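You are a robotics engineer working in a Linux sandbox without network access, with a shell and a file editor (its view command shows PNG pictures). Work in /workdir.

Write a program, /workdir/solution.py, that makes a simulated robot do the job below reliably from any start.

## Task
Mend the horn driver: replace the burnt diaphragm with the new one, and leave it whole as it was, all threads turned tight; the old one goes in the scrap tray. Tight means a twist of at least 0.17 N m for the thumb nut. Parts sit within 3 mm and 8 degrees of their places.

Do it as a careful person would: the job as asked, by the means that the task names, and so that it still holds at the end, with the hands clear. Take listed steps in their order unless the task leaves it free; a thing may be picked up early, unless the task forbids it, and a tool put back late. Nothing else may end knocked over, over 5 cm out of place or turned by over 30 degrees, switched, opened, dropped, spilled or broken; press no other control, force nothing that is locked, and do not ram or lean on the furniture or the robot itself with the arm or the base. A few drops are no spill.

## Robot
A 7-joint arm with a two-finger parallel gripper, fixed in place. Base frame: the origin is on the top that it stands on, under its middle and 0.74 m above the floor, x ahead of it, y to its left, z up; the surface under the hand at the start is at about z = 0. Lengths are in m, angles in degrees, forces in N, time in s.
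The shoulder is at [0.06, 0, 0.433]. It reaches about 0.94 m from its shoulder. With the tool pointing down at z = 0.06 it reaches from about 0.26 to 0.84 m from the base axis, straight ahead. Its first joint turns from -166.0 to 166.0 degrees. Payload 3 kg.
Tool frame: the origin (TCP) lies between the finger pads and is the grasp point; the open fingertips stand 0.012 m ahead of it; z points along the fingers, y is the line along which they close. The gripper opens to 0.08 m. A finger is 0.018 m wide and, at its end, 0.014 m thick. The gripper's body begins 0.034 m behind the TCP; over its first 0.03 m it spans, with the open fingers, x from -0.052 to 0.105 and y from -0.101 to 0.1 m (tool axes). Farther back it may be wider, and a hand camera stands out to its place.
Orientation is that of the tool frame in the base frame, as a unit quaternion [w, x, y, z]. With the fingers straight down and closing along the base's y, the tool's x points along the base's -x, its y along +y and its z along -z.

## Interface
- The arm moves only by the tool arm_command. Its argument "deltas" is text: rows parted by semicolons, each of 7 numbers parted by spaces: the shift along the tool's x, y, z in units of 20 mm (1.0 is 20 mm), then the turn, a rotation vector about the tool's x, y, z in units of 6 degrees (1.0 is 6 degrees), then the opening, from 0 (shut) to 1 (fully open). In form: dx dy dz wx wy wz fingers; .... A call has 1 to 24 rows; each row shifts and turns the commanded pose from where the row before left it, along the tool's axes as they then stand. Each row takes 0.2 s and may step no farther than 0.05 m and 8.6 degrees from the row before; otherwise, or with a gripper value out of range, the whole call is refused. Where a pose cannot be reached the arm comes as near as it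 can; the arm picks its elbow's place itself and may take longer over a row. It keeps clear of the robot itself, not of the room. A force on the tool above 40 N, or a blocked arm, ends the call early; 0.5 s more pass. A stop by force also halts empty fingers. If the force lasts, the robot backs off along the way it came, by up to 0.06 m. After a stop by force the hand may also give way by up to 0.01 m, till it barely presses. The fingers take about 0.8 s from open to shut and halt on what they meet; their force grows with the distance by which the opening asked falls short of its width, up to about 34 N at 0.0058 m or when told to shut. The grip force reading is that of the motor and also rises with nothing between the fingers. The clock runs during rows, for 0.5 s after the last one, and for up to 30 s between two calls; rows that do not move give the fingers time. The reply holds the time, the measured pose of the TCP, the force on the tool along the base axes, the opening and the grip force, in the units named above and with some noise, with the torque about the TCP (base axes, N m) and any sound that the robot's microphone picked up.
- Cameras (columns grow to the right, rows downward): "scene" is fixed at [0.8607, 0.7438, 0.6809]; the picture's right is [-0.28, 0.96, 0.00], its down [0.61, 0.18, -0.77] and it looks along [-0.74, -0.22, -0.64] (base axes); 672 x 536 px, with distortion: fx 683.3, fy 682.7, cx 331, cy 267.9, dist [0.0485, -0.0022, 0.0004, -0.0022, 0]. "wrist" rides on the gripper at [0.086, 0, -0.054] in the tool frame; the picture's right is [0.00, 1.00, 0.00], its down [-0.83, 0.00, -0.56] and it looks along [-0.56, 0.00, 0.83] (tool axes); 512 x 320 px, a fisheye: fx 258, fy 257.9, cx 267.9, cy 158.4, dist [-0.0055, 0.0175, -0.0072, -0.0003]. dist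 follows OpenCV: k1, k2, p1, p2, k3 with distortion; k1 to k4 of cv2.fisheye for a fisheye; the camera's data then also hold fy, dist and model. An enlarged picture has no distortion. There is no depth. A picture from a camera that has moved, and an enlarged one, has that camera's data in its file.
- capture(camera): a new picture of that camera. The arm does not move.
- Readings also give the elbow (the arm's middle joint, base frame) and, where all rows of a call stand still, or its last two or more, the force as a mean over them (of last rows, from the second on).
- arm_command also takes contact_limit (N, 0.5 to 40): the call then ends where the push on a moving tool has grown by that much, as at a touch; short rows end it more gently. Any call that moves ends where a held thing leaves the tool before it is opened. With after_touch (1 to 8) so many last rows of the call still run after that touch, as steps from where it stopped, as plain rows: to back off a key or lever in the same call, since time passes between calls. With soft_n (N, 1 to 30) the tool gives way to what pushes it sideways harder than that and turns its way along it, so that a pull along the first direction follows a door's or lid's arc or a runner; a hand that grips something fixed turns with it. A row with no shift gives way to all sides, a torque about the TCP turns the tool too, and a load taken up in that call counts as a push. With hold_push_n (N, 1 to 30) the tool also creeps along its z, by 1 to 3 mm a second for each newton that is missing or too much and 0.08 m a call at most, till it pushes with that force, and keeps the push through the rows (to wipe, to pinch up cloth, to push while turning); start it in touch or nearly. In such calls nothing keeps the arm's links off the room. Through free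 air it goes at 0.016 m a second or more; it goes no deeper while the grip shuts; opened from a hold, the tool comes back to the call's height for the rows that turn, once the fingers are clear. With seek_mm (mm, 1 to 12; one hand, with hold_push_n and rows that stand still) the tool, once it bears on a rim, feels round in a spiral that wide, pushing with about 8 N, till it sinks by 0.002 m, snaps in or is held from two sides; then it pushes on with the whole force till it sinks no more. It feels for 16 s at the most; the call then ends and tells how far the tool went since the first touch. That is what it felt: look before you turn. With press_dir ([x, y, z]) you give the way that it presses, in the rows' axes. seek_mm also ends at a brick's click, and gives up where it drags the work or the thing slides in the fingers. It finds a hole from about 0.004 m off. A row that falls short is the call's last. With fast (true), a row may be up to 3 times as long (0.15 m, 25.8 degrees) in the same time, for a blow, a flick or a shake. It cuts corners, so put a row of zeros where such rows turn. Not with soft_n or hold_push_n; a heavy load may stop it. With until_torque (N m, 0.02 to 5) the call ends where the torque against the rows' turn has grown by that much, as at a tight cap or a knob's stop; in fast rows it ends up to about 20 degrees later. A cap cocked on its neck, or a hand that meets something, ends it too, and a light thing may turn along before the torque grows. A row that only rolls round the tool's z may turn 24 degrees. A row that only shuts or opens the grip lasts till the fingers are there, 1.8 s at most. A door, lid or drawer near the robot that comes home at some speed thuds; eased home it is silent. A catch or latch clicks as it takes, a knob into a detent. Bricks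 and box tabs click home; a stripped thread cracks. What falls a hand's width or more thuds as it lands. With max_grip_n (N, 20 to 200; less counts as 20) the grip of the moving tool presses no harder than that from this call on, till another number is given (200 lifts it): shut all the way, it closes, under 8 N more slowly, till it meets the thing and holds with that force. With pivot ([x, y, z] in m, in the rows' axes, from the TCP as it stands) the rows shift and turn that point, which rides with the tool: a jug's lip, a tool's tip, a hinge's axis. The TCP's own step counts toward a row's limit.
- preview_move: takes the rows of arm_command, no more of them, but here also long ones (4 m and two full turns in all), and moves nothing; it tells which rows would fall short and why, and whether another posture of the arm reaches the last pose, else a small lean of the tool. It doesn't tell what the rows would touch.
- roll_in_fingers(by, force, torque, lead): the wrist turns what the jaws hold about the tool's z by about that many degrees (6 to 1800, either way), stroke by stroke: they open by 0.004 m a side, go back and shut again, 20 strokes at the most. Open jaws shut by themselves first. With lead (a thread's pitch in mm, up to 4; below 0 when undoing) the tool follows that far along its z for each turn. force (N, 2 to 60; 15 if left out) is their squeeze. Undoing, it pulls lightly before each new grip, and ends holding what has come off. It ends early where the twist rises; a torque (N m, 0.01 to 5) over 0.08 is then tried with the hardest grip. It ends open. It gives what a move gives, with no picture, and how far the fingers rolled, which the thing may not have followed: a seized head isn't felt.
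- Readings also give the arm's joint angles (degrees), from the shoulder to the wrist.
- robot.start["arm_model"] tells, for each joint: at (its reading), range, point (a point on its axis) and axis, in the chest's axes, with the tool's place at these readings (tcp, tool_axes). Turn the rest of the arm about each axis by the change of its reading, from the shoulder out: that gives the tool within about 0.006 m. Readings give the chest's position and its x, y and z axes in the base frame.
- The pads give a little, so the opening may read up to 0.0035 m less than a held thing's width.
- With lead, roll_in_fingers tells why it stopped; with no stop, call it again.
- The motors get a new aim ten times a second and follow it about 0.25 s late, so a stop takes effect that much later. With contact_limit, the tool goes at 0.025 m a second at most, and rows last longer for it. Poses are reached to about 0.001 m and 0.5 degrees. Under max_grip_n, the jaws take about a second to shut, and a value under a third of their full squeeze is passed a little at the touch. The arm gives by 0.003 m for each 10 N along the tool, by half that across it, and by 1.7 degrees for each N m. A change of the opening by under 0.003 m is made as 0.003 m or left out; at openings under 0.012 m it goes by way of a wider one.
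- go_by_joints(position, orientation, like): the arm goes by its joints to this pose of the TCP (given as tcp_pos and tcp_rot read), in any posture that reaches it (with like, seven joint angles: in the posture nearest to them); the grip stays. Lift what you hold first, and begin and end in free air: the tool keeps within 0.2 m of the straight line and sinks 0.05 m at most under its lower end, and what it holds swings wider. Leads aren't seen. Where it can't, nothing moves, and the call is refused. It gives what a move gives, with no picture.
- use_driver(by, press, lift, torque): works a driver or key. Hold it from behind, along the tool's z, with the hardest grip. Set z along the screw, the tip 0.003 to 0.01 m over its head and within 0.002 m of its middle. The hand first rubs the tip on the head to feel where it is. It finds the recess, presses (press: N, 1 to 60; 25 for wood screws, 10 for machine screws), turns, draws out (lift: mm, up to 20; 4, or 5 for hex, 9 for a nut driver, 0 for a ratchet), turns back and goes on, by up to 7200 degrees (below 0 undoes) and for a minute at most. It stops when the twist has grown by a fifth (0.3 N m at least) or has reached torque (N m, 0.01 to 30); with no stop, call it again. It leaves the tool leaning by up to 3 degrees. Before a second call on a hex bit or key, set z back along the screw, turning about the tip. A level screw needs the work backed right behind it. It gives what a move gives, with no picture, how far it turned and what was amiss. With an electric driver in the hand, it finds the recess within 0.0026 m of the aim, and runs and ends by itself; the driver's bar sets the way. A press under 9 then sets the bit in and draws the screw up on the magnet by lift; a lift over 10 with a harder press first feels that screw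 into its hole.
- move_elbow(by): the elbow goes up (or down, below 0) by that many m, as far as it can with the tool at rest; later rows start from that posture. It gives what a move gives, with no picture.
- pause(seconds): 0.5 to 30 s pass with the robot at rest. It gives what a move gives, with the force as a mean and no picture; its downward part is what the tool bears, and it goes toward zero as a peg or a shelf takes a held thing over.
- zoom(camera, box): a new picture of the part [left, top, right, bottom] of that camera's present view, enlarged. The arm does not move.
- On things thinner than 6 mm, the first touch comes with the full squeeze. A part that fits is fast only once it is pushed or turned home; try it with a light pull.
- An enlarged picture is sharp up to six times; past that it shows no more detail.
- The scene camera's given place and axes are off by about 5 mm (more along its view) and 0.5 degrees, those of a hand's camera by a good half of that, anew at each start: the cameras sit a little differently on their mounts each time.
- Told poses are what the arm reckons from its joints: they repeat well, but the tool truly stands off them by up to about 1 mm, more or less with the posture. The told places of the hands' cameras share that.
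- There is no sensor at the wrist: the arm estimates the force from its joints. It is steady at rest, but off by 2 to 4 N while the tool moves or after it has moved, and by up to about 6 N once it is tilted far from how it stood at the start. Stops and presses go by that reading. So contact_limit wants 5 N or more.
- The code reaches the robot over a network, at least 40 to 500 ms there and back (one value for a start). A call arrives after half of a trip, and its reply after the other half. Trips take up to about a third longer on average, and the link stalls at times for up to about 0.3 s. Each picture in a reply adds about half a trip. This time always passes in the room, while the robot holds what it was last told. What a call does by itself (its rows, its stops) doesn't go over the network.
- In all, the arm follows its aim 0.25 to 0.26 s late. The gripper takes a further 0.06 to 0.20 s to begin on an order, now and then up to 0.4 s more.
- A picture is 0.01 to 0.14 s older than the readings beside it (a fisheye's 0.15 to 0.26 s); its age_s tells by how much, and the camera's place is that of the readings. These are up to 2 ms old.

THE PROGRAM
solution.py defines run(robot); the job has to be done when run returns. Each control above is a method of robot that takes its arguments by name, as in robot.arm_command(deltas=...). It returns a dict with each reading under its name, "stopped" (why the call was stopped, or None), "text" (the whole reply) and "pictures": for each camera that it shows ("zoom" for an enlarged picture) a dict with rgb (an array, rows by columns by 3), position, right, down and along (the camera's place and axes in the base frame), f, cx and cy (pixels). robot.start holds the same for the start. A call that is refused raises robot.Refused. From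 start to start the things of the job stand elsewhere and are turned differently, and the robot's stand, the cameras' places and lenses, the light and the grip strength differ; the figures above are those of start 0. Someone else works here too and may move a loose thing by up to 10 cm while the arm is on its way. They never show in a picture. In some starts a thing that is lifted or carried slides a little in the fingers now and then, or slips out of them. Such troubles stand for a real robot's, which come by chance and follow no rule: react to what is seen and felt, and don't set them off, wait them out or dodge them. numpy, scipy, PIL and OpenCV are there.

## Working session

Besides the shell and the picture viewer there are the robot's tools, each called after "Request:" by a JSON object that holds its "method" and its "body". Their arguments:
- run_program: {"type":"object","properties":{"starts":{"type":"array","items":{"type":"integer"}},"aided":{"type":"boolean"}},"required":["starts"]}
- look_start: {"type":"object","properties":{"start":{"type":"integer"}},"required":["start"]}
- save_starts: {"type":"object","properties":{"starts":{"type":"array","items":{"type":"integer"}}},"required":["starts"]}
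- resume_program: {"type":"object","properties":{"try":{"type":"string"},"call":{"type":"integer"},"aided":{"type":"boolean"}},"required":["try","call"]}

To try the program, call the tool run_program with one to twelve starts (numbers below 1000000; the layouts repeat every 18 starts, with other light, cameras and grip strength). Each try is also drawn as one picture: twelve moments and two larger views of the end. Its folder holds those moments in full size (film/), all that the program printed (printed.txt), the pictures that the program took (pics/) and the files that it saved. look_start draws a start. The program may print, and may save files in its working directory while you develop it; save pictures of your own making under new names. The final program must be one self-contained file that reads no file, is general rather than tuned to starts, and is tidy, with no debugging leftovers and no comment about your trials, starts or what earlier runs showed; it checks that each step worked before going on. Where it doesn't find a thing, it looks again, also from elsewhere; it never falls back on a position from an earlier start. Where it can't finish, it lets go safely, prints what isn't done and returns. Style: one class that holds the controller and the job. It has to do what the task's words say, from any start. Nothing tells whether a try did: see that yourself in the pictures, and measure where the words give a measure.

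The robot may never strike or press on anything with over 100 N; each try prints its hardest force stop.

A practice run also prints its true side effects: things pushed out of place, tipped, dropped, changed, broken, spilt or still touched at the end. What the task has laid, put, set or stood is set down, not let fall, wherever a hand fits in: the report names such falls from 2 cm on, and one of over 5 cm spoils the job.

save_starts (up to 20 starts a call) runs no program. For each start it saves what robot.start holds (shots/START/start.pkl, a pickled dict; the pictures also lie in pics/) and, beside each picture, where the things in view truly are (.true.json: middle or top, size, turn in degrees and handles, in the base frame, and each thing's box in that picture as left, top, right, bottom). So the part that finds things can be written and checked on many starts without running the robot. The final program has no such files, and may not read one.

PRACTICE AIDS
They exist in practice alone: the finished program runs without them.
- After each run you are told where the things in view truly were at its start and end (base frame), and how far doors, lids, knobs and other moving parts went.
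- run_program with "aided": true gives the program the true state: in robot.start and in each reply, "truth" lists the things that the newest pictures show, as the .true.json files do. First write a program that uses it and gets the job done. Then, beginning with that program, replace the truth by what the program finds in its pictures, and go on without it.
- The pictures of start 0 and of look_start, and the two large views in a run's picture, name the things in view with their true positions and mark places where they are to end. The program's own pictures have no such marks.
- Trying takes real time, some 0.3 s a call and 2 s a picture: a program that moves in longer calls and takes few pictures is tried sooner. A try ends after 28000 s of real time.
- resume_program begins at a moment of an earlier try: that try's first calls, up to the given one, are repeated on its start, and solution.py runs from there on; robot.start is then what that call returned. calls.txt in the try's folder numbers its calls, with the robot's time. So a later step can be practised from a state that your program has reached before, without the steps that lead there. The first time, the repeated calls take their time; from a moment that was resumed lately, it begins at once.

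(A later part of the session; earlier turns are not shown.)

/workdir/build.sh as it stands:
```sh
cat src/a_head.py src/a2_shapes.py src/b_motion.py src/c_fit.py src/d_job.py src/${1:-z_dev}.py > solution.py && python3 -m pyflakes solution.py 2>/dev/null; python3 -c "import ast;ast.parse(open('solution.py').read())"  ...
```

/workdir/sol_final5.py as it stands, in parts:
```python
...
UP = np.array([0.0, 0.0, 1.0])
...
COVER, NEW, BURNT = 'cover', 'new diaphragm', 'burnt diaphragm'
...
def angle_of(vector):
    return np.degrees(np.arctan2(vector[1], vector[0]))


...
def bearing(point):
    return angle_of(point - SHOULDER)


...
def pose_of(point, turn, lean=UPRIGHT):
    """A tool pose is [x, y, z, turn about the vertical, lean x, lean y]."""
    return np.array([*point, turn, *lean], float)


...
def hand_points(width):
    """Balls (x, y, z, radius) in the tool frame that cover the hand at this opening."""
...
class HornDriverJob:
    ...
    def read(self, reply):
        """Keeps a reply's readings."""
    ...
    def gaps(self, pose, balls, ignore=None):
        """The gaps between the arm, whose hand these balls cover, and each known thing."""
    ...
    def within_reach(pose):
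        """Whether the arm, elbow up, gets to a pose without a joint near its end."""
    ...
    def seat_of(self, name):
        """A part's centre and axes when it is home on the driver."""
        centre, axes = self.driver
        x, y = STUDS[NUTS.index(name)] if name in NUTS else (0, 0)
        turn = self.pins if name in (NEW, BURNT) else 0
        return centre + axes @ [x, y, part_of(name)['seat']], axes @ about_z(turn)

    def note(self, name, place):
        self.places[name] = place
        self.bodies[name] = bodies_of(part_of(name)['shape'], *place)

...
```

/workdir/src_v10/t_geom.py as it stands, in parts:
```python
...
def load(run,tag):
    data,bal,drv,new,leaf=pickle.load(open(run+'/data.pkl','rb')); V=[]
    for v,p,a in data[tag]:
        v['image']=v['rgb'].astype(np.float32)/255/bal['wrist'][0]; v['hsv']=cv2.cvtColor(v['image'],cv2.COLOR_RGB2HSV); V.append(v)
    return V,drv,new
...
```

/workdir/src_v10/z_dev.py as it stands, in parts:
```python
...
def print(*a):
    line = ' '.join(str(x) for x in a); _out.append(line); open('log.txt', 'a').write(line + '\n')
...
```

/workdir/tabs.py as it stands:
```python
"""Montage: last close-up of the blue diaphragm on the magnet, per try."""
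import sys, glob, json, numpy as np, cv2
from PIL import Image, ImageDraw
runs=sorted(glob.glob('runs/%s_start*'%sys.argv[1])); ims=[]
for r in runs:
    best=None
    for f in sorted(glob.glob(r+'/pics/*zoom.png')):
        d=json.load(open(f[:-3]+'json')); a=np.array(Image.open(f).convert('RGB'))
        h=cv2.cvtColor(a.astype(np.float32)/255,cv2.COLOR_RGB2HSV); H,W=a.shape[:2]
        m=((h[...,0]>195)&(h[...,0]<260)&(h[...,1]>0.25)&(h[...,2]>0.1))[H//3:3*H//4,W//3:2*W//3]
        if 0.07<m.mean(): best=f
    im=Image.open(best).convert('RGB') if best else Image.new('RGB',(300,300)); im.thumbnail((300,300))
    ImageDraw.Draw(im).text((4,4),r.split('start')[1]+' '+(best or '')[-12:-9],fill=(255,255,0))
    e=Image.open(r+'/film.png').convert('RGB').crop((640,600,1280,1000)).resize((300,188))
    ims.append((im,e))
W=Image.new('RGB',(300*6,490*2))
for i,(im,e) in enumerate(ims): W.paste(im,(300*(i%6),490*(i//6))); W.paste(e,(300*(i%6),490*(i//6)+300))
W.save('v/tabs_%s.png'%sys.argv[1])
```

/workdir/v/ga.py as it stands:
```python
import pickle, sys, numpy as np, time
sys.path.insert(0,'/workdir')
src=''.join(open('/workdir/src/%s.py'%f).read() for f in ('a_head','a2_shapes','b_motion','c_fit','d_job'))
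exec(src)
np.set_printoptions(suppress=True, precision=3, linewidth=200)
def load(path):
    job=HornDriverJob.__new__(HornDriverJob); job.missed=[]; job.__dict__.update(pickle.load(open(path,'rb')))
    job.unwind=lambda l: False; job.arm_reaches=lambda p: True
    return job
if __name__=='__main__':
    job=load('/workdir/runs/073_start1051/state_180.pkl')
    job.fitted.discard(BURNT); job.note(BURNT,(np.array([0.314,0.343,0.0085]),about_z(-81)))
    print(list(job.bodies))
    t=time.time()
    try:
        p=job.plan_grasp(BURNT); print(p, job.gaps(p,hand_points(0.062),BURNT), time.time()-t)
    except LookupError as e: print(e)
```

View /workdir/v/tabs_077.png

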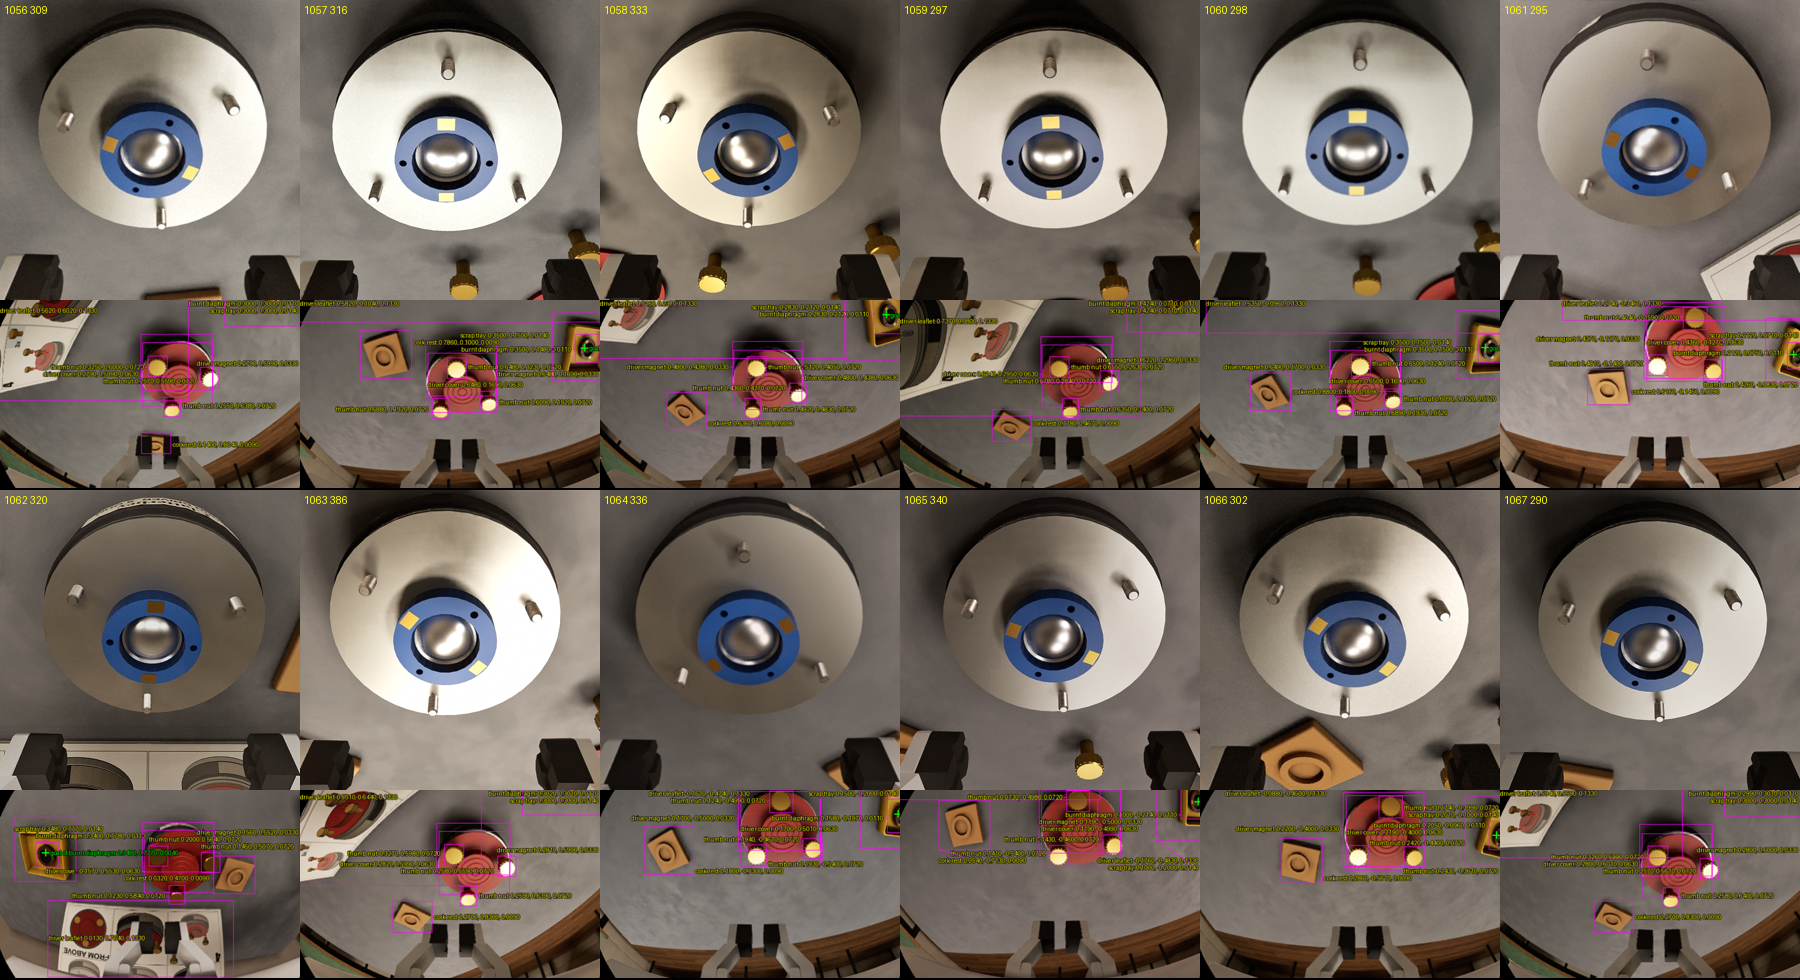

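View /workdir/v/end077.png

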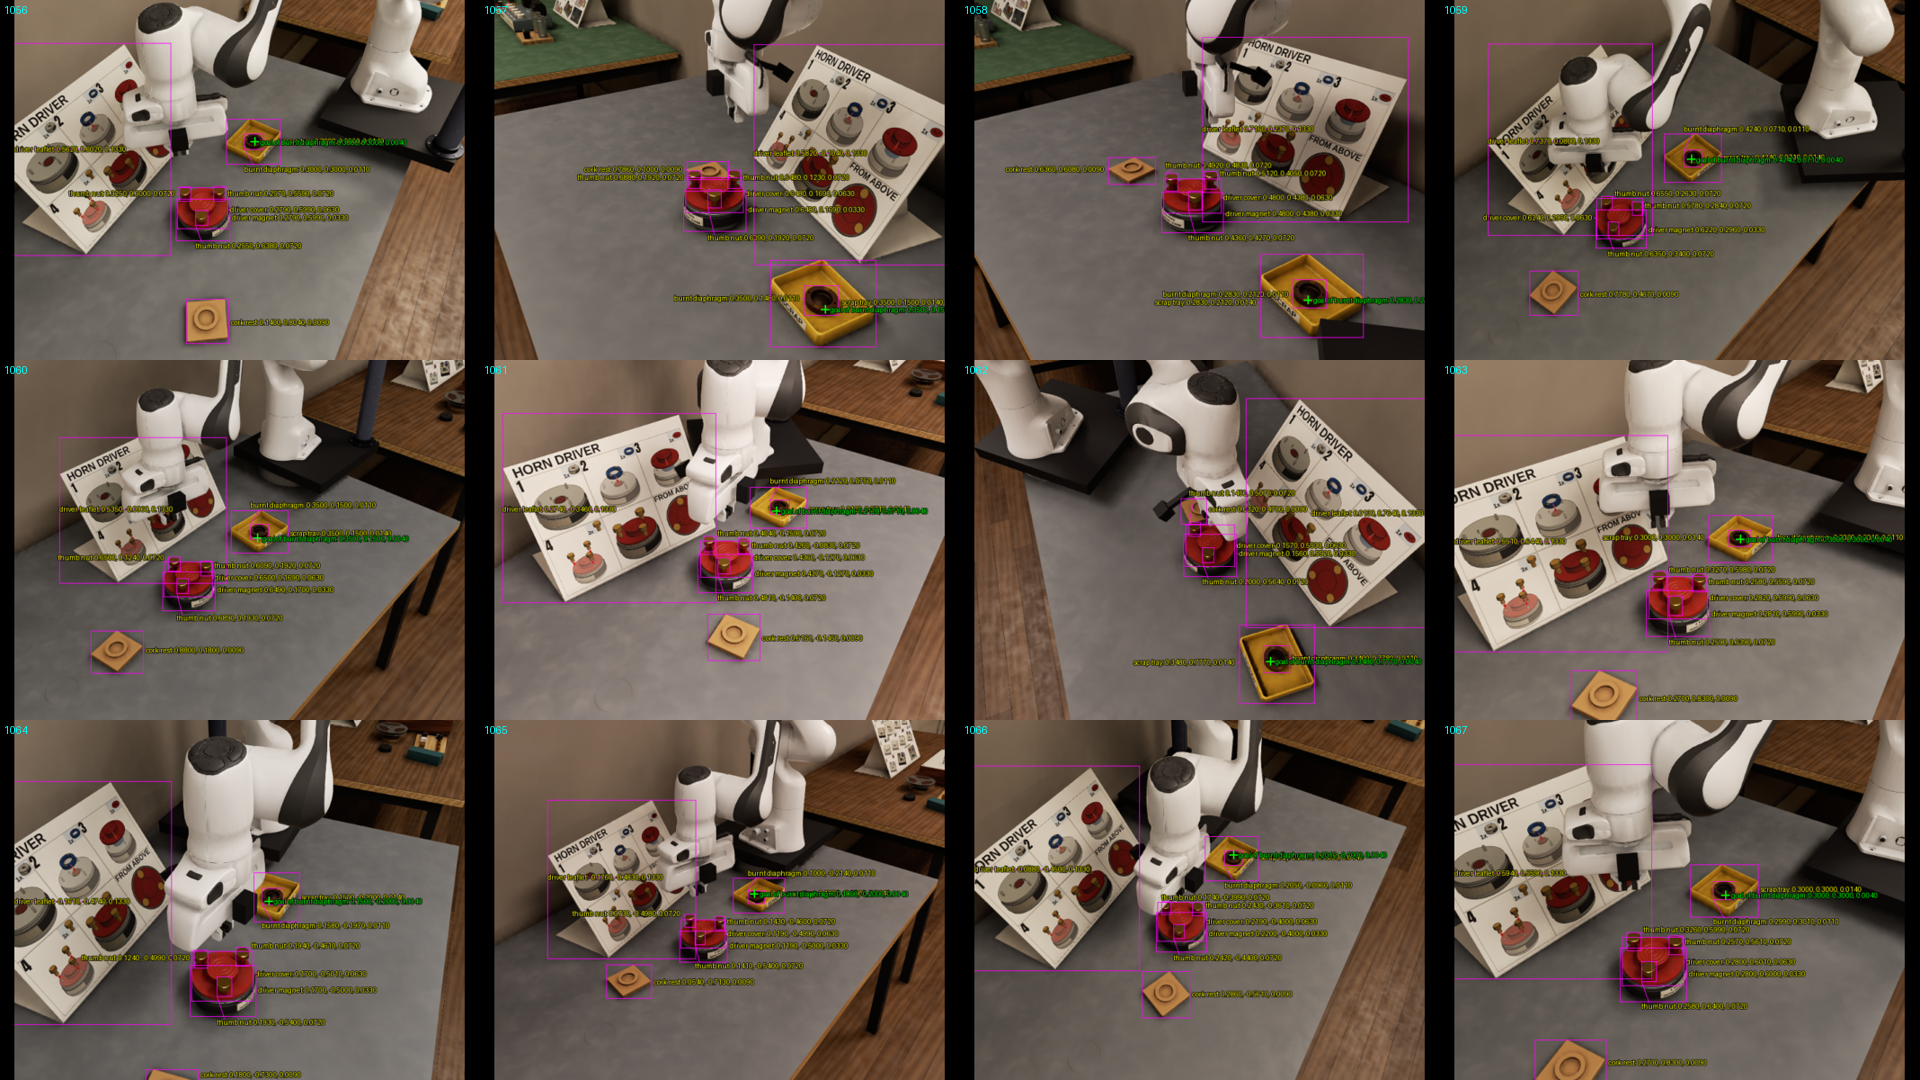

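Request:
{"method": "run_program", "body": {"starts": [1068,1069,1070,1071,1072,1073]}}

```text
start 1068: the program ran to its end; ended at 1376 s after 546 calls; force stops 0; side effects: none; picture: runs/078_start1068/film.png
truly, at the start (base frame, m): new diaphragm middle [0.794, 0.262, 0.007], turned -69.0 degrees; driver cover middle [0.65, 0.169, 0.063], turned 180.0 degrees; thumb nut middle [0.65, 0.124, 0.073], turned 180.0 degrees; thumb nut middle [0.69, 0.193, 0.073], turned 180.0 degrees; thumb nut middle [0.61, 0.193, 0.073], turned 180.0 degrees; scrap top [0.35, 0.15, 0.004], turned 176.0 degrees; driver leaflet middle [0.699, -0.074, 0.133], turned 172.0 degrees
truly, at the end (base frame, m): driver cover middle [0.649, 0.168, 0.063], turned -180.0 degrees; thumb nut middle [0.65, 0.123, 0.072], turned 90.0 degrees; thumb nut middle [0.689, 0.192, 0.072], turned 68.0 degrees; thumb nut middle [0.609, 0.192, 0.072], turned 78.0 degrees; burnt diaphragm middle [0.35, 0.15, 0.011], turned -153.0 degrees; scrap top [0.35, 0.15, 0.004], turned 176.0 degrees; driver magnet middle [0.649, 0.169, 0.033], turned -180.0 degrees; driver leaflet middle [0.699, -0.074, 0.133], turned 172.0 degrees; cork rest middle [0.877, 0.27, 0.009], turned -141.0 degrees; scrap tray middle [0.35, 0.15, 0.014], turned 176.0 degrees
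Setback: the new diaphragm sits askew in the fingers.
The driver is mended.

start 1069: the program ran to its end; ended at 1147 s after 513 calls; force stops 0; side effects: none; picture: runs/078_start1069/film.png
truly, at the start (base frame, m): new diaphragm middle [0.24, 0.752, 0.007], turned -69.0 degrees; driver cover middle [0.281, 0.5, 0.063], turned -90.0 degrees; thumb nut middle [0.326, 0.5, 0.073], turned -90.0 degrees; thumb nut middle [0.257, 0.54, 0.073], turned -90.0 degrees; thumb nut middle [0.257, 0.46, 0.073], turned -90.0 degrees; scrap top [0.3, 0.2, 0.004], turned -94.0 degrees; driver leaflet middle [0.555, 0.511, 0.133], turned -106.0 degrees; scrap tray middle [0.3, 0.2, 0.014], turned -94.0 degrees; driver magnet middle [0.28, 0.5, 0.033], turned -90.0 degrees
truly, at the end (base frame, m): driver cover middle [0.281, 0.5, 0.063], turned -88.0 degrees; thumb nut middle [0.325, 0.502, 0.072], turned 165.0 degrees; thumb nut middle [0.255, 0.539, 0.072], turned -168.0 degrees; thumb nut middle [0.258, 0.46, 0.072], turned 175.0 degrees; burnt diaphragm middle [0.3, 0.2, 0.011], turned -65.0 degrees; scrap top [0.3, 0.2, 0.004], turned -94.0 degrees; driver magnet middle [0.279, 0.5, 0.033], turned -88.0 degrees; driver leaflet middle [0.555, 0.511, 0.133], turned -106.0 degrees; cork rest middle [0.208, 0.669, 0.009], turned -49.0 degrees; scrap tray middle [0.3, 0.2, 0.014], turned -94.0 degrees
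Setback: the new diaphragm sits askew in the fingers.
The driver is mended.

start 1070: the program ran to its end; ended at 1209 s after 554 calls; force stops 0; side effects: none; picture: runs/078_start1070/film.png
truly, at the start (base frame, m): new diaphragm middle [0.552, 0.465, 0.007], turned 39.0 degrees; driver cover middle [0.41, 0.509, 0.063], turned -135.0 degrees; thumb nut middle [0.443, 0.477, 0.073], turned -135.0 degrees; thumb nut middle [0.422, 0.554, 0.073], turned -135.0 degrees; thumb nut middle [0.366, 0.497, 0.073], turned -135.0 degrees; scrap top [0.212, 0.283, 0.004], turned -139.0 degrees; driver leaflet middle [0.657, 0.331, 0.133], turned -141.0 degrees; scrap tray middle [0.212, 0.283, 0.014], turned -139.0 degrees
truly, at the end (base frame, m): driver cover middle [0.411, 0.507, 0.063], turned -135.0 degrees; thumb nut middle [0.443, 0.475, 0.072], turned 130.0 degrees; thumb nut middle [0.423, 0.552, 0.072], turned 167.0 degrees; thumb nut middle [0.366, 0.496, 0.072], turned 140.0 degrees; burnt diaphragm middle [0.21, 0.282, 0.011], turned -165.0 degrees; scrap top [0.212, 0.283, 0.004], turned -139.0 degrees; driver magnet middle [0.411, 0.508, 0.033], turned -135.0 degrees; driver leaflet middle [0.657, 0.331, 0.133], turned -141.0 degrees; cork rest middle [0.566, 0.679, 0.009], turned -127.0 degrees; scrap tray middle [0.212, 0.283, 0.014], turned -139.0 degrees
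Setback: the first nut slipped out of the fingers.
Setback: the new diaphragm sits askew in the fingers.
The driver is mended.

start 1071: the program ran to its end; ended at 1545 s after 707 calls; force stops 0; side effects: none; picture: runs/078_start1071/film.png
truly, at the start (base frame, m): new diaphragm middle [0.396, 0.216, 0.013], turned -78.0 degrees; driver cover middle [0.509, 0.269, 0.063], turned 45.0 degrees; thumb nut middle [0.477, 0.301, 0.073], turned 45.0 degrees; thumb nut middle [0.497, 0.224, 0.073], turned 45.0 degrees; thumb nut middle [0.554, 0.28, 0.073], turned 45.0 degrees; scrap top [0.707, 0.495, 0.004], turned 41.0 degrees; driver leaflet middle [0.294, 0.481, 0.133], turned 41.0 degrees; cork rest middle [0.328, 0.201, 0.009], turned 51.0 degrees; driver magnet middle [0.509, 0.269, 0.033], turned 45.0 degrees
truly, at the end (base frame, m): driver cover middle [0.51, 0.269, 0.063], turned 164.0 degrees; thumb nut middle [0.478, 0.302, 0.072], turned -18.0 degrees; thumb nut middle [0.497, 0.225, 0.072], turned 128.0 degrees; thumb nut middle [0.554, 0.28, 0.072], turned -90.0 degrees; burnt diaphragm middle [0.705, 0.486, 0.011], turned 96.0 degrees; scrap top [0.707, 0.491, 0.004], turned 41.0 degrees; driver magnet middle [0.51, 0.269, 0.033], turned 45.0 degrees; cork rest middle [0.328, 0.201, 0.009], turned 51.0 degrees; scrap tray middle [0.707, 0.491, 0.014], turned 41.0 degrees; driver leaflet middle [0.294, 0.481, 0.133], turned 41.0 degrees
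Setback: the second nut slipped out of the fingers.
Setback: the cover slipped out of the fingers.
Setback: the cover met something on its way down.
Setback: the new diaphragm sits askew in the fingers.
Setback: the new diaphragm slipped out of the fingers.
Setback: the second nut sits askew in the fingers.
Setback: the second nut slipped out of the fingers.
Setback: the second nut sits askew in the fingers.
The driver is mended.

start 1072: the program ran to its end; ended at 1444 s after 734 calls; force stops 1, the hardest at 40 N; side effects: none; picture: runs/078_start1072/film.png
truly, at the start (base frame, m): new diaphragm middle [0.789, 0.062, 0.013], turned 176.0 degrees; driver cover middle [0.55, 0.119, 0.063], turned 180.0 degrees; thumb nut middle [0.55, 0.074, 0.073], turned 180.0 degrees; thumb nut middle [0.59, 0.143, 0.073], turned 180.0 degrees; thumb nut middle [0.51, 0.143, 0.073], turned 180.0 degrees; scrap top [0.25, 0.1, 0.004], turned 176.0 degrees; driver leaflet middle [0.434, -0.144, 0.133], turned -170.0 degrees; driver magnet middle [0.55, 0.12, 0.033], turned 180.0 degrees; cork rest middle [0.745, 0.023, 0.009], turned -157.0 degrees; scrap tray middle [0.25, 0.1, 0.014], turned 176.0 degrees
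truly, at the end (base frame, m): driver cover middle [0.549, 0.119, 0.063], turned -180.0 degrees; thumb nut middle [0.549, 0.074, 0.072], turned 135.0 degrees; thumb nut middle [0.59, 0.142, 0.072], turned -177.0 degrees; thumb nut middle [0.51, 0.143, 0.072], turned 95.0 degrees; burnt diaphragm middle [0.257, 0.096, 0.011], turned -144.0 degrees; scrap top [0.253, 0.102, 0.004], turned 176.0 degrees; driver magnet middle [0.55, 0.12, 0.033], turned 180.0 degrees; driver leaflet middle [0.434, -0.144, 0.133], turned -170.0 degrees; cork rest middle [0.745, 0.023, 0.009], turned -157.0 degrees; scrap tray middle [0.253, 0.102, 0.014], turned 176.0 degrees
Setback: the new diaphragm sits askew in the fingers.
Setback: the third nut slipped out of the fingers.
Setback: the third nut slipped out of the fingers.
Setback: the third nut sits askew in the fingers.
Setback: the third nut sits askew in the fingers.
Setback: the third nut sits askew in the fingers.
The driver is mended.

start 1073: the program ran to its end; ended at 1269 s after 501 calls; force stops 0; side effects: none; picture: runs/078_start1073/film.png
truly, at the start (base frame, m): new diaphragm middle [0.175, 0.749, 0.007], turned -156.0 degrees; driver cover middle [0.281, 0.5, 0.063], turned -90.0 degrees; thumb nut middle [0.326, 0.5, 0.073], turned -90.0 degrees; thumb nut middle [0.257, 0.54, 0.073], turned -90.0 degrees; thumb nut middle [0.257, 0.46, 0.073], turned -90.0 degrees; scrap top [0.3, 0.2, 0.004], turned -94.0 degrees
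truly, at the end (base frame, m): driver cover middle [0.281, 0.5, 0.063], turned -89.0 degrees; thumb nut middle [0.326, 0.5, 0.072], turned -173.0 degrees; thumb nut middle [0.257, 0.539, 0.072], turned 94.0 degrees; thumb nut middle [0.258, 0.459, 0.072], turned 176.0 degrees; burnt diaphragm middle [0.299, 0.198, 0.011], turned -65.0 degrees; scrap top [0.3, 0.2, 0.004], turned -94.0 degrees; driver magnet middle [0.28, 0.499, 0.033], turned -89.0 degrees; driver leaflet middle [0.555, 0.517, 0.133], turned -99.0 degrees; cork rest middle [0.27, 0.73, 0.009], turned -82.0 degrees; scrap tray middle [0.3, 0.2, 0.014], turned -94.0 degrees
The driver is mended.
```

```bash
cd /workdir && python3 tabs.py 078 && python3 - <<'E'
import glob, json, numpy as np, cv2
from PIL import Image, ImageDraw
fs=[]
for f in sorted(glob.glob('/workdir/runs/078_start1071/pics/*zoom.png')):
    a=np.array(Image.open(f).convert('RGB')); h=cv2.cvtColor(a.astype(np.float32)/255,cv2.COLOR_RGB2HSV)
    m=((h[...,0]<16)|(h[...,0]>342))&(h[...,1]>0.42)
    if m.mean()>0.15 and 200<int(f[-12:-9])<470: fs.append(f)
print(len(fs),[f[-12:-9] for f in fs])
fs=fs[:24]
W=Image.new('RGB',(320*6,300*((len(fs)+5)//6)))
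for i,f in enumerate(fs):
    im=Image.open(f).convert('RGB'); im.thumbnail((320,300)); d=json.load(open(f[:-3]+'json'))
    ImageDraw.Draw(im).text((4,4),'%s turn %.0f %s'%(f[-12:-9],np.degrees(np.arctan2(d['right'][1],d['right'][0]))-90,np.round(d['position'],2)),fill=(255,255,0)); W.paste(im,(320*(i%6),300*(i//6)))
W.save('/workdir/v/c1071.png')
E
```

```text
21 ['205', '217', '222', '237', '240', '246', '252', '268', '271', '275', '282', '289', '309', '401', '405', '412', '418', '431', '460', '463', '465']
```

View /workdir/v/tabs_078.png

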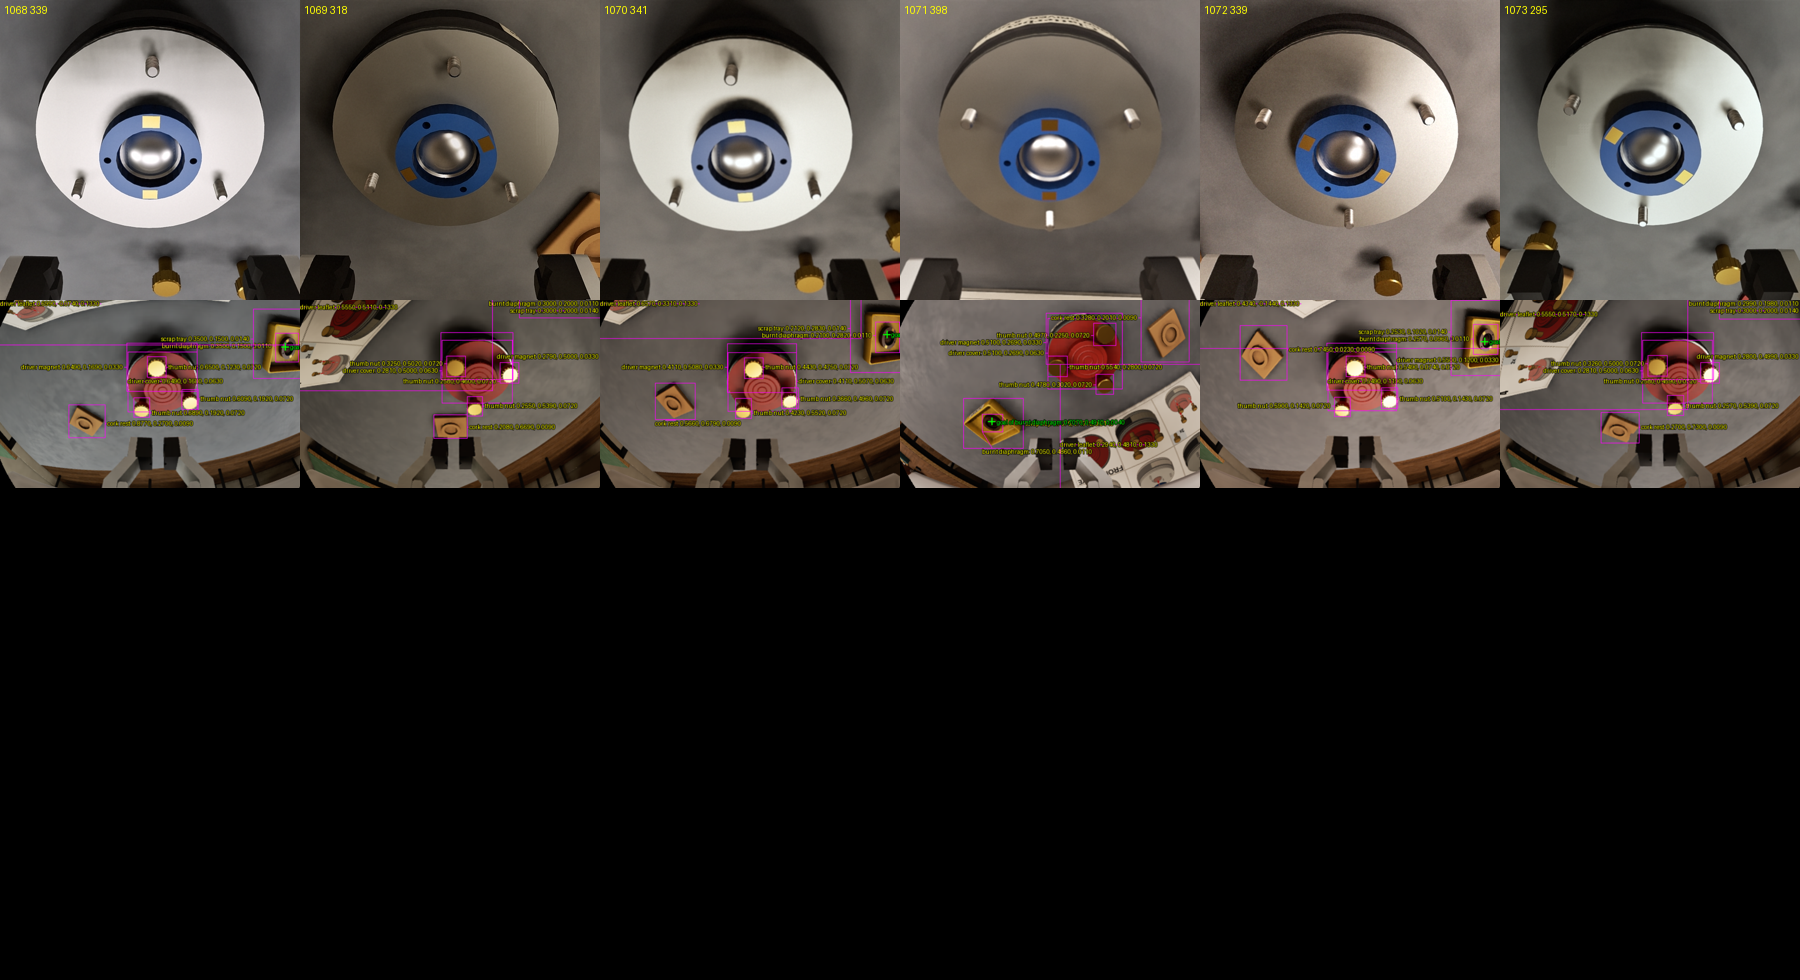

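View /workdir/v/c1071.png

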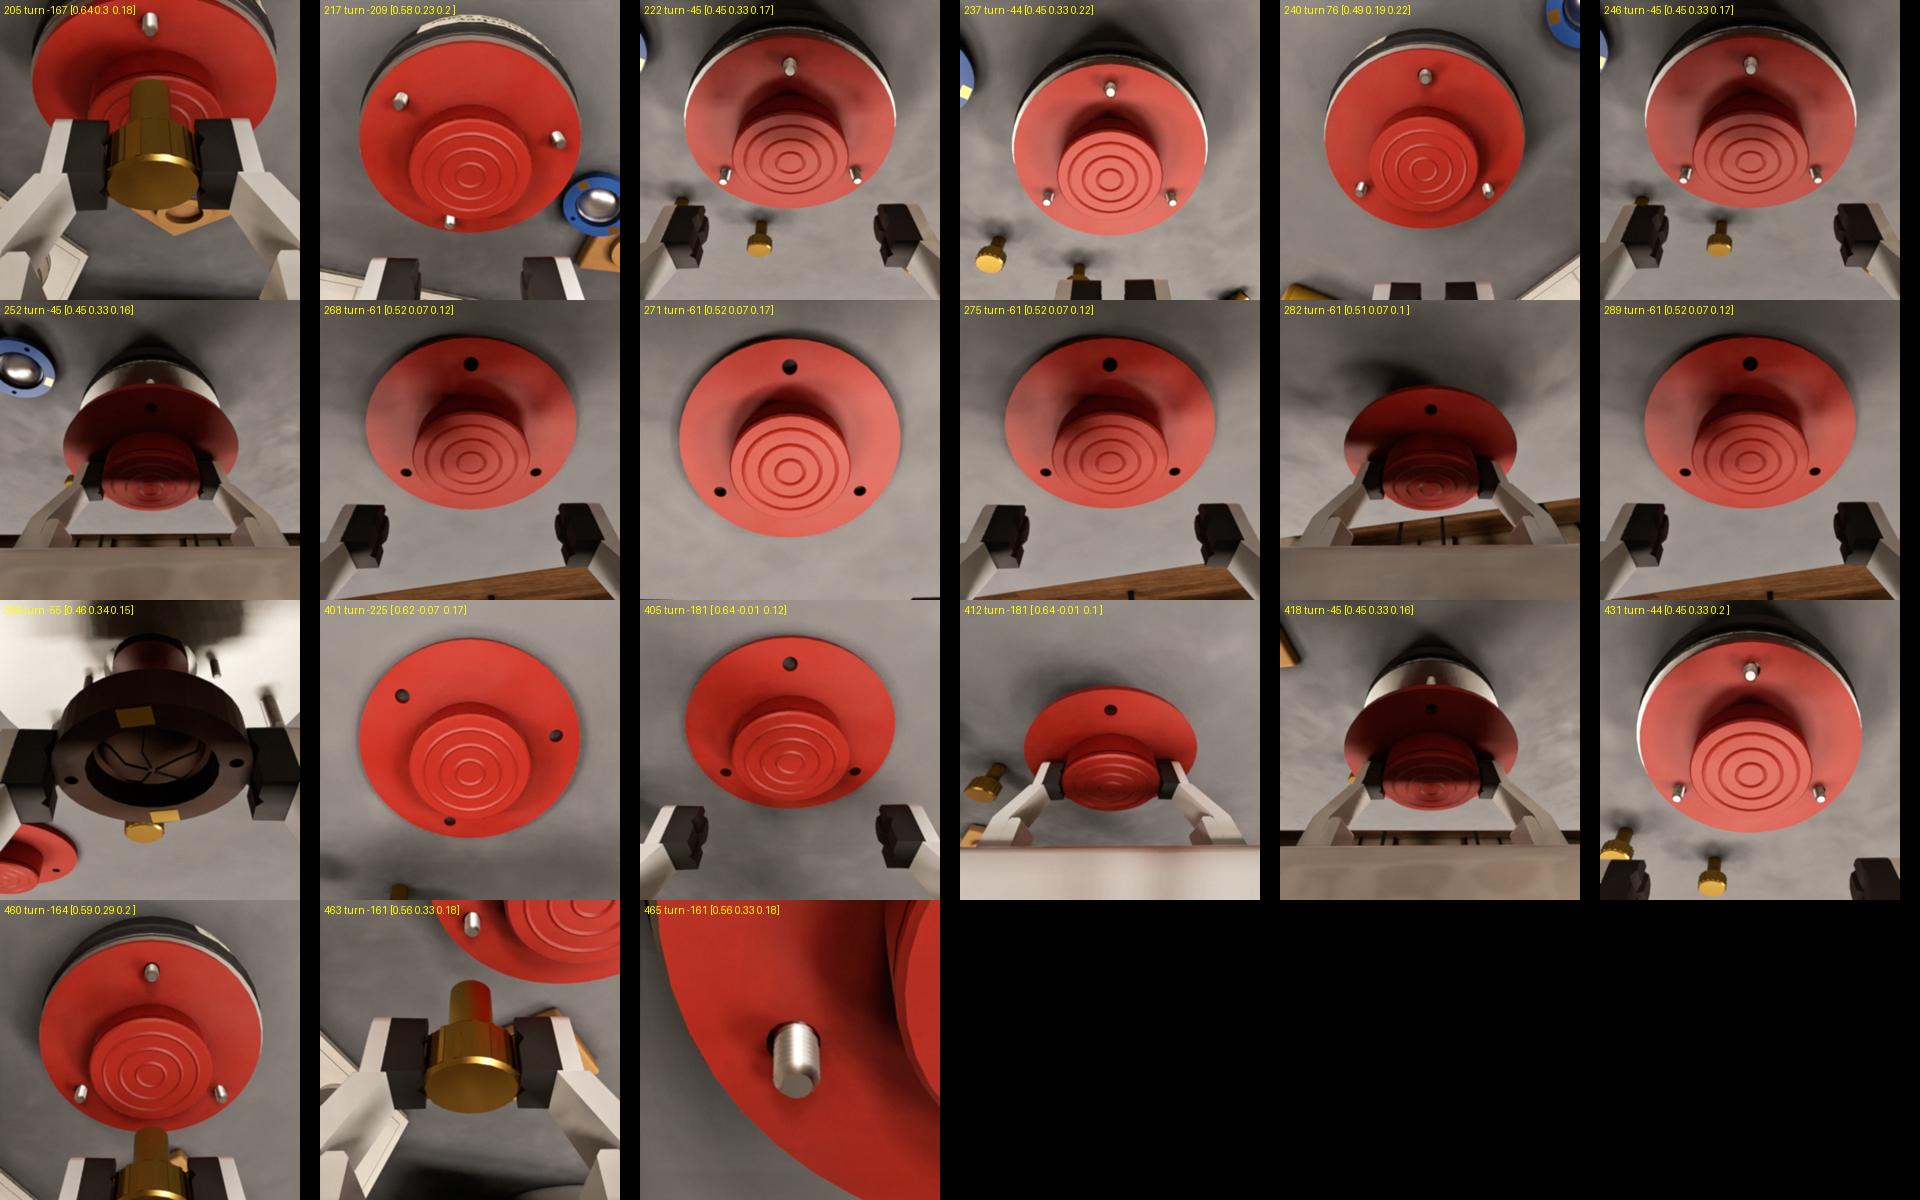

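```bash
cd /workdir && awk '$1>=330 && $1<=385 {printf "%s:%s(%s) ", $1, $4, $2}' runs/078_start1071/calls.txt; echo; ls runs/078_start1071/pics/*.png | sed 's/.*\///' | awk -F_ '$1>=385 && $1<=435' | tr '\n' ' '; echo; ls -d runs/*/state_0.pkl | sed 's/.*start//; s/\/.*//' | awk '$1%18==9' | tr '\n' ' '; ls runs/071_start1035/state*; grep -n "" runs/078_start1071/calls.txt | awk '{print $4}' | grep -n zoom | wc -l
```

```text
330:arm_command(611.7) 331:arm_command(612.9) 332:zoom(613.0) 333:preview_move(614.1) 334:preview_move(614.2) 335:arm_command(619.1) 336:zoom(619.1) 337:preview_move(619.5) 338:arm_command(621.1) 339:zoom(621.1) 340:preview_move(622.3) 341:arm_command(623.7) 342:arm_command(625.5) 343:arm_command(626.5) 344:arm_command(627.5) 345:arm_command(628.4) 346:arm_command(631.7) 347:arm_command(632.9) 348:arm_command(634.9) 349:preview_move(634.9) 350:arm_command(636.5) 351:zoom(636.6) 352:preview_move(636.9) 353:arm_command(638.1) 354:zoom(638.1) 355:preview_move(638.4) 356:arm_command(641.5) 357:zoom(641.6) 358:preview_move(643.1) 359:arm_command(644.3) 360:arm_command(646.9) 361:zoom(646.9) 362:arm_command(648.8) 363:arm_command(649.8) 364:arm_command(652.0) 365:arm_command(653.9) 366:arm_command(656.5) 367:arm_command(657.6) 368:zoom(657.7) 369:preview_move(659.0) 370:preview_move(659.0) 371:arm_command(664.5) 372:arm_command(667.1) 373:zoom(667.1) 374:preview_move(671.6) 375:arm_command(673.0) 376:arm_command(674.6) 377:arm_command(675.5) 378:arm_command(676.5) 379:arm_command(677.5) 380:arm_command(678.5) 381:arm_command(682.9) 382:arm_command(684.1) 383:arm_command(686.0) 384:preview_move(686.2) 385:arm_command(687.5) 
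395_zoom.png 398_zoom.png 401_zoom.png 405_zoom.png 412_zoom.png 418_zoom.png 431_zoom.png 434_wrist.png 
9 117 1035 1035 runs/071_start1035/state_0.pkl
runs/071_start1035/state_117.pkl
runs/071_start1035/state_162.pkl
runs/071_start1035/state_187.pkl
runs/071_start1035/state_224.pkl
runs/071_start1035/state_31.pkl
runs/071_start1035/state_347.pkl
runs/071_start1035/state_73.pkl
83
```

```bash
cd /workdir && cat > v/gg.py <<'E'
exec(open('/workdir/v/ga.py').read().split("if __name__")[0])
import glob
f=sorted(glob.glob('/workdir/runs/071_start1035/state_*.pkl'),key=lambda f:int(f.split('_')[-1][:-4]))[-1]
job=load(f); print(f, job.fitted, list(job.bodies))
job.fitted={NEW}; job.note(NEW,job.seat_of(NEW)); del job.bodies[COVER]
target,seat=job.seat_of(COVER); print(target, angle_of(seat[:,0]), bearing(target))
for turn in (-45,75,195):
    pose=pose_of(target+0.0095*UP,turn); g=job.gaps(pose,hand_points(0.064))
    print(turn, job.within_reach(pose), g.round(4), 50*(np.maximum(1-g/0.015,0)**2).sum())
E
python3 v/gg.py
```

```text
/workdir/runs/071_start1035/state_347.pkl set() ['stand', 'leaflet', 'magnet', 'tray', 'cork', 'first nut', 'second nut', 'third nut', 'cover', 'burnt diaphragm', 'new diaphragm']
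[0.509 0.269 0.065] 44.06774924813399 30.91963302996345
-45 True [0.103 0.336 0.165 0.135 0.009 0.123 0.078 0.092 0.093 0.081 0.157 0.006] 26.529174448693105
75 True [0.103 0.35  0.165 0.143 0.009 0.142 0.091 0.079 0.079 0.087 0.2   0.006] 26.5239372102194
195 True [0.103 0.388 0.165 0.139 0.009 0.122 0.091 0.079 0.087 0.079 0.169 0.006] 26.530946582377478
```

```bash
cd /workdir && python3 - <<'E'
import glob,json,numpy as np
R='runs/078_start1071/'
P=sorted(glob.glob(R+'pics/*.png'))[2:]
i=0; out=[]
for l in open(R+'calls.txt'):
    n,t,_,k=l.split()[:4]
    s=k[:4]
    if k in('zoom','capture'):
        d=json.load(open(P[i][:-3]+'json')); s='\n%s %s %s turn %.0f %s |'%(n,t,P[i].split('/')[-1],np.degrees(np.arctan2(d['right'][1],d['right'][0]))-90,np.round(d['position'],3)); i+=1
    if 180<int(n)<265 or 350<int(n)<390: out.append(s)
print(' '.join(out))
E
grep -n "cover" runs/071_start1035/log.txt runs/067_start1035/log.txt | sed 's/([-0-9. ]*)//g' | cut -c1-170
```

```text
arm_ 
182 388.0 217_zoom.png turn -209 [0.584 0.227 0.195] | prev arm_ arm_ arm_ 
187 396.7 222_zoom.png turn -45 [0.448 0.329 0.172] | arm_ arm_ arm_ arm_ arm_ arm_ arm_ arm_ arm_ arm_ prev arm_ 
200 413.2 236_wrist.png turn -44 [0.448 0.329 0.216] | 
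201 413.4 237_zoom.png turn -44 [0.448 0.329 0.216] | prev arm_ 
204 418.1 240_zoom.png turn 76 [0.485 0.188 0.22 ] | 
205 423.0 241_wrist.png turn 76 [0.485 0.188 0.22 ] | prev arm_ arm_ 
209 430.9 246_zoom.png turn -45 [0.448 0.33  0.173] | arm_ arm_ arm_ arm_ arm_ 
215 440.5 252_zoom.png turn -45 [0.447 0.33  0.155] | prev arm_ arm_ arm_ prev arm_ arm_ arm_ arm_ arm_ arm_ arm_ arm_ arm_ 
230 464.6 268_zoom.png turn -61 [0.516 0.067 0.121] | prev arm_ 
233 466.8 271_zoom.png turn -61 [0.515 0.068 0.17 ] | prev arm_ arm_ 
237 471.3 275_zoom.png turn -61 [0.515 0.068 0.12 ] | arm_ arm_ arm_ arm_ arm_ 
243 480.8 282_zoom.png turn -61 [0.515 0.068 0.102] | prev arm_ arm_ arm_ arm_ arm_ 
250 491.5 289_zoom.png turn -61 [0.515 0.068 0.12 ] | prev arm_ 
253 497.0 292_wrist.png turn -52 [0.623 0.543 0.205] | prev arm_ 
256 500.6 295_zoom.png turn -59 [0.464 0.342 0.196] | prev arm_ arm_ 
260 504.0 299_zoom.png turn -55 [0.458 0.338 0.167] | arm_ arm_ arm_ arm_ 
351 636.6 395_zoom.png turn -224 [0.571 0.209 0.195] | prev arm_ 
354 638.1 398_zoom.png turn -224 [0.572 0.209 0.195] | prev arm_ 
357 641.6 401_zoom.png turn -225 [ 0.618 -0.068  0.171] | prev arm_ arm_ 
361 646.9 405_zoom.png turn -181 [ 0.644 -0.008  0.121] | arm_ arm_ arm_ arm_ arm_ arm_ 
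368 657.7 412_zoom.png turn -181 [ 0.644 -0.008  0.102] | prev prev arm_ arm_ 
373 667.1 418_zoom.png turn -45 [0.448 0.33  0.162] | prev arm_ arm_ arm_ arm_ arm_ arm_ arm_ arm_ arm_ prev arm_ 
386 687.6 431_zoom.png turn -44 [0.447 0.329 0.196] | prev arm_ 
389 690.4 434_wrist.png turn -50 [0.559 0.324 0.171] |
runs/071_start1035/log.txt:27:[162 353s] == step put_aside cover
runs/071_start1035/log.txt:29:[166 356s] grasp cover [508.7 269.   71.8] turn-az 163 lean [ 0. -0.] gap 7.5
runs/071_start1035/log.txt:30:[176 370s] take cover precheck 0.89 open 0.0594 grip 41.1 F [0.1, -1.5, -0.5]
runs/071_start1035/log.txt:31:[179 373s] held cover [-0.3 -0.2  6. ] lean [-0.2  0.1] yaw -150.0 sup 0.83 open 0.0594
runs/071_start1035/log.txt:32:[184 383s] lower cover [696.4  60.7  19. ] turn-az 180 lean [-0.2  0.1] above 0.1 miss [ 0.4 -0.1 -0.1]
runs/071_start1035/log.txt:33:[187 387s] shows cover [696.4  61.2  13. ] yaw 35.3 tilt 0.0 sup 0.90 true [697.  61.  11.] yaw 36.0 tilt 0
runs/067_start1035/log.txt:27:[157 350s] == step put_aside cover
runs/067_start1035/log.txt:29:[161 353s] grasp cover [508.7 269.1  71.8] turn-az 164 lean [ 0. -0.] gap 7.5
runs/067_start1035/log.txt:30:[169 365s] take cover precheck 0.90 open 0.0594 grip 41.1 F [-0.3, -1.2, -1.0]
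runs/067_start1035/log.txt:31:[172 368s] held cover [-0.1 -0.2  5.8] lean [-0.1 -0.3] yaw -149.9 sup 0.84 open 0.0594
runs/067_start1035/log.txt:32:[180 381s] lower cover [557.4  -6.9  18.8] turn-az 180 lean [-0.1 -0.3] above 0.4 miss [ 0.3 -0.1 -0.2]
runs/067_start1035/log.txt:33:[183 384s] shows cover [557.   -6.8  13. ] yaw 29.3 tilt 0.0 sup 0.92 true [557.  -7.  11.] yaw 29.0 tilt 0
```

```bash
cd /workdir && python3 - <<'E'
import glob,json,numpy as np
from PIL import Image, ImageDraw
R='runs/078_start1071/'
P=[f for f in sorted(glob.glob(R+'pics/*.png')) if 90<int(f.split('/')[-1][:3])<218]
print([f.split('/')[-1] for f in P])
W=Image.new('RGB',(320*6,260*((len(P)+5)//6)))
for i,f in enumerate(P):
    im=Image.open(f).convert('RGB'); im.thumbnail((320,260)); d=json.load(open(f[:-3]+'json'))
    ImageDraw.Draw(im).text((4,4),'%s %s'%(f.split('/')[-1][:3],np.round(d['position'],2)),fill=(255,255,0)); W.paste(im,(320*(i%6),260*(i//6)))
W.save('v/n1071.png')
E
sh build.sh z_dev
```

```text
['094_zoom.png', '100_zoom.png', '133_zoom.png', '140_wrist.png', '143_zoom.png', '146_zoom.png', '147_wrist.png', '152_zoom.png', '159_zoom.png', '166_zoom.png', '171_zoom.png', '205_zoom.png', '213_zoom.png', '217_zoom.png']
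1671 solution.py
```

Request:
{"method": "run_program", "body": {"starts": [1071], "aided": true}}

```text
start 1071: the program ran to its end; ended at 1176 s after 544 calls; force stops 0; side effects: none; picture: runs/079_start1071/film.png
truly, at the start (base frame, m): new diaphragm middle [0.396, 0.216, 0.013], turned -78.0 degrees; driver cover middle [0.509, 0.269, 0.063], turned 45.0 degrees; thumb nut middle [0.477, 0.301, 0.073], turned 45.0 degrees; thumb nut middle [0.497, 0.224, 0.073], turned 45.0 degrees; thumb nut middle [0.554, 0.28, 0.073], turned 45.0 degrees; scrap top [0.707, 0.495, 0.004], turned 41.0 degrees; driver leaflet middle [0.294, 0.481, 0.133], turned 41.0 degrees; cork rest middle [0.328, 0.201, 0.009], turned 51.0 degrees; driver magnet middle [0.509, 0.269, 0.033], turned 45.0 degrees
truly, at the end (base frame, m): driver cover middle [0.509, 0.269, 0.063], turned 46.0 degrees; thumb nut middle [0.476, 0.3, 0.072], turned 125.0 degrees; thumb nut middle [0.498, 0.223, 0.072], turned -75.0 degrees; thumb nut middle [0.554, 0.28, 0.072], turned -85.0 degrees; burnt diaphragm middle [0.701, 0.487, 0.011], turned 31.0 degrees; scrap top [0.707, 0.49, 0.004], turned 41.0 degrees; driver magnet middle [0.509, 0.268, 0.033], turned 46.0 degrees; cork rest middle [0.328, 0.201, 0.009], turned 51.0 degrees; scrap tray middle [0.707, 0.49, 0.014], turned 41.0 degrees; driver leaflet middle [0.294, 0.481, 0.133], turned 41.0 degrees
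Setback: the new diaphragm sits askew in the fingers.
The driver is mended.
```

```bash
cd /workdir && cp sol_final5.py solution.py; sed 's/([-0-9. ]*)//g' runs/079_start1071/log.txt | grep -i "leaflet\|cover\|Setback" | cut -c1-170
```

```text
[15 18s] leaflet (array([290., 481.]), 132) [([0.294, 0.481, 0.133], 41.0)]
[32 47s] leaflet (array([288., 482.]), 132) [([0.294, 0.481, 0.133], 41.0)]
[158 374s] == step put_aside cover
[162 377s] grasp cover [509.  268.5  71.8] turn-az 164 lean [ 0. -0.] gap 7.5
[170 389s] take cover precheck 0.75 open 0.0597 grip 43.6 F [0.2, 1.5, 0.0]
[173 393s] held cover [-0.9 -0.2  6.2] lean [ 0.1 -0.3] yaw -150.0 sup 0.70 open 0.0597
[178 404s] lower cover [649.7  61.1  19.2] turn-az 180 lean [ 0.1 -0.3] above 0.2 miss [0.5 0.3 0. ]
[181 407s] shows cover [649.7  61.2  13. ] yaw 35.9 tilt 0.0 sup 0.80 true [649.  62.  11.] yaw 36.0 tilt 0
Setback: the new diaphragm sits askew in the fingers.
[282 546s] == step put_on cover
[288 551s] shows cover [649.5  61.4  13. ] yaw 35.9 tilt 0.0 sup 0.81 true [649.  62.  11.] yaw 36.0 tilt 0
[289 551s] grasp cover [649.5  61.4  19.5] turn-az -60 lean [ 0. -0.] gap 35.5
[295 561s] take cover precheck 0.80 open 0.0597 grip 43.9 F [-0.6, 0.9, 1.8]
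[298 565s] held cover [-0.4  0.1  5.8] lean [ 0.1 -0.8] yaw 89.9 sup 0.68 open 0.0597
[302 570s] held cover [-0.6 -0.3  5.7] lean [ 0.  -0.8] yaw 90.0 sup 0.69 open 0.0597
[309 582s] lower cover [508.1 269.6  71. ] turn-az -76 lean [0. 0.] above 0.6 miss [ 0.2 -0.1  0.2]
```

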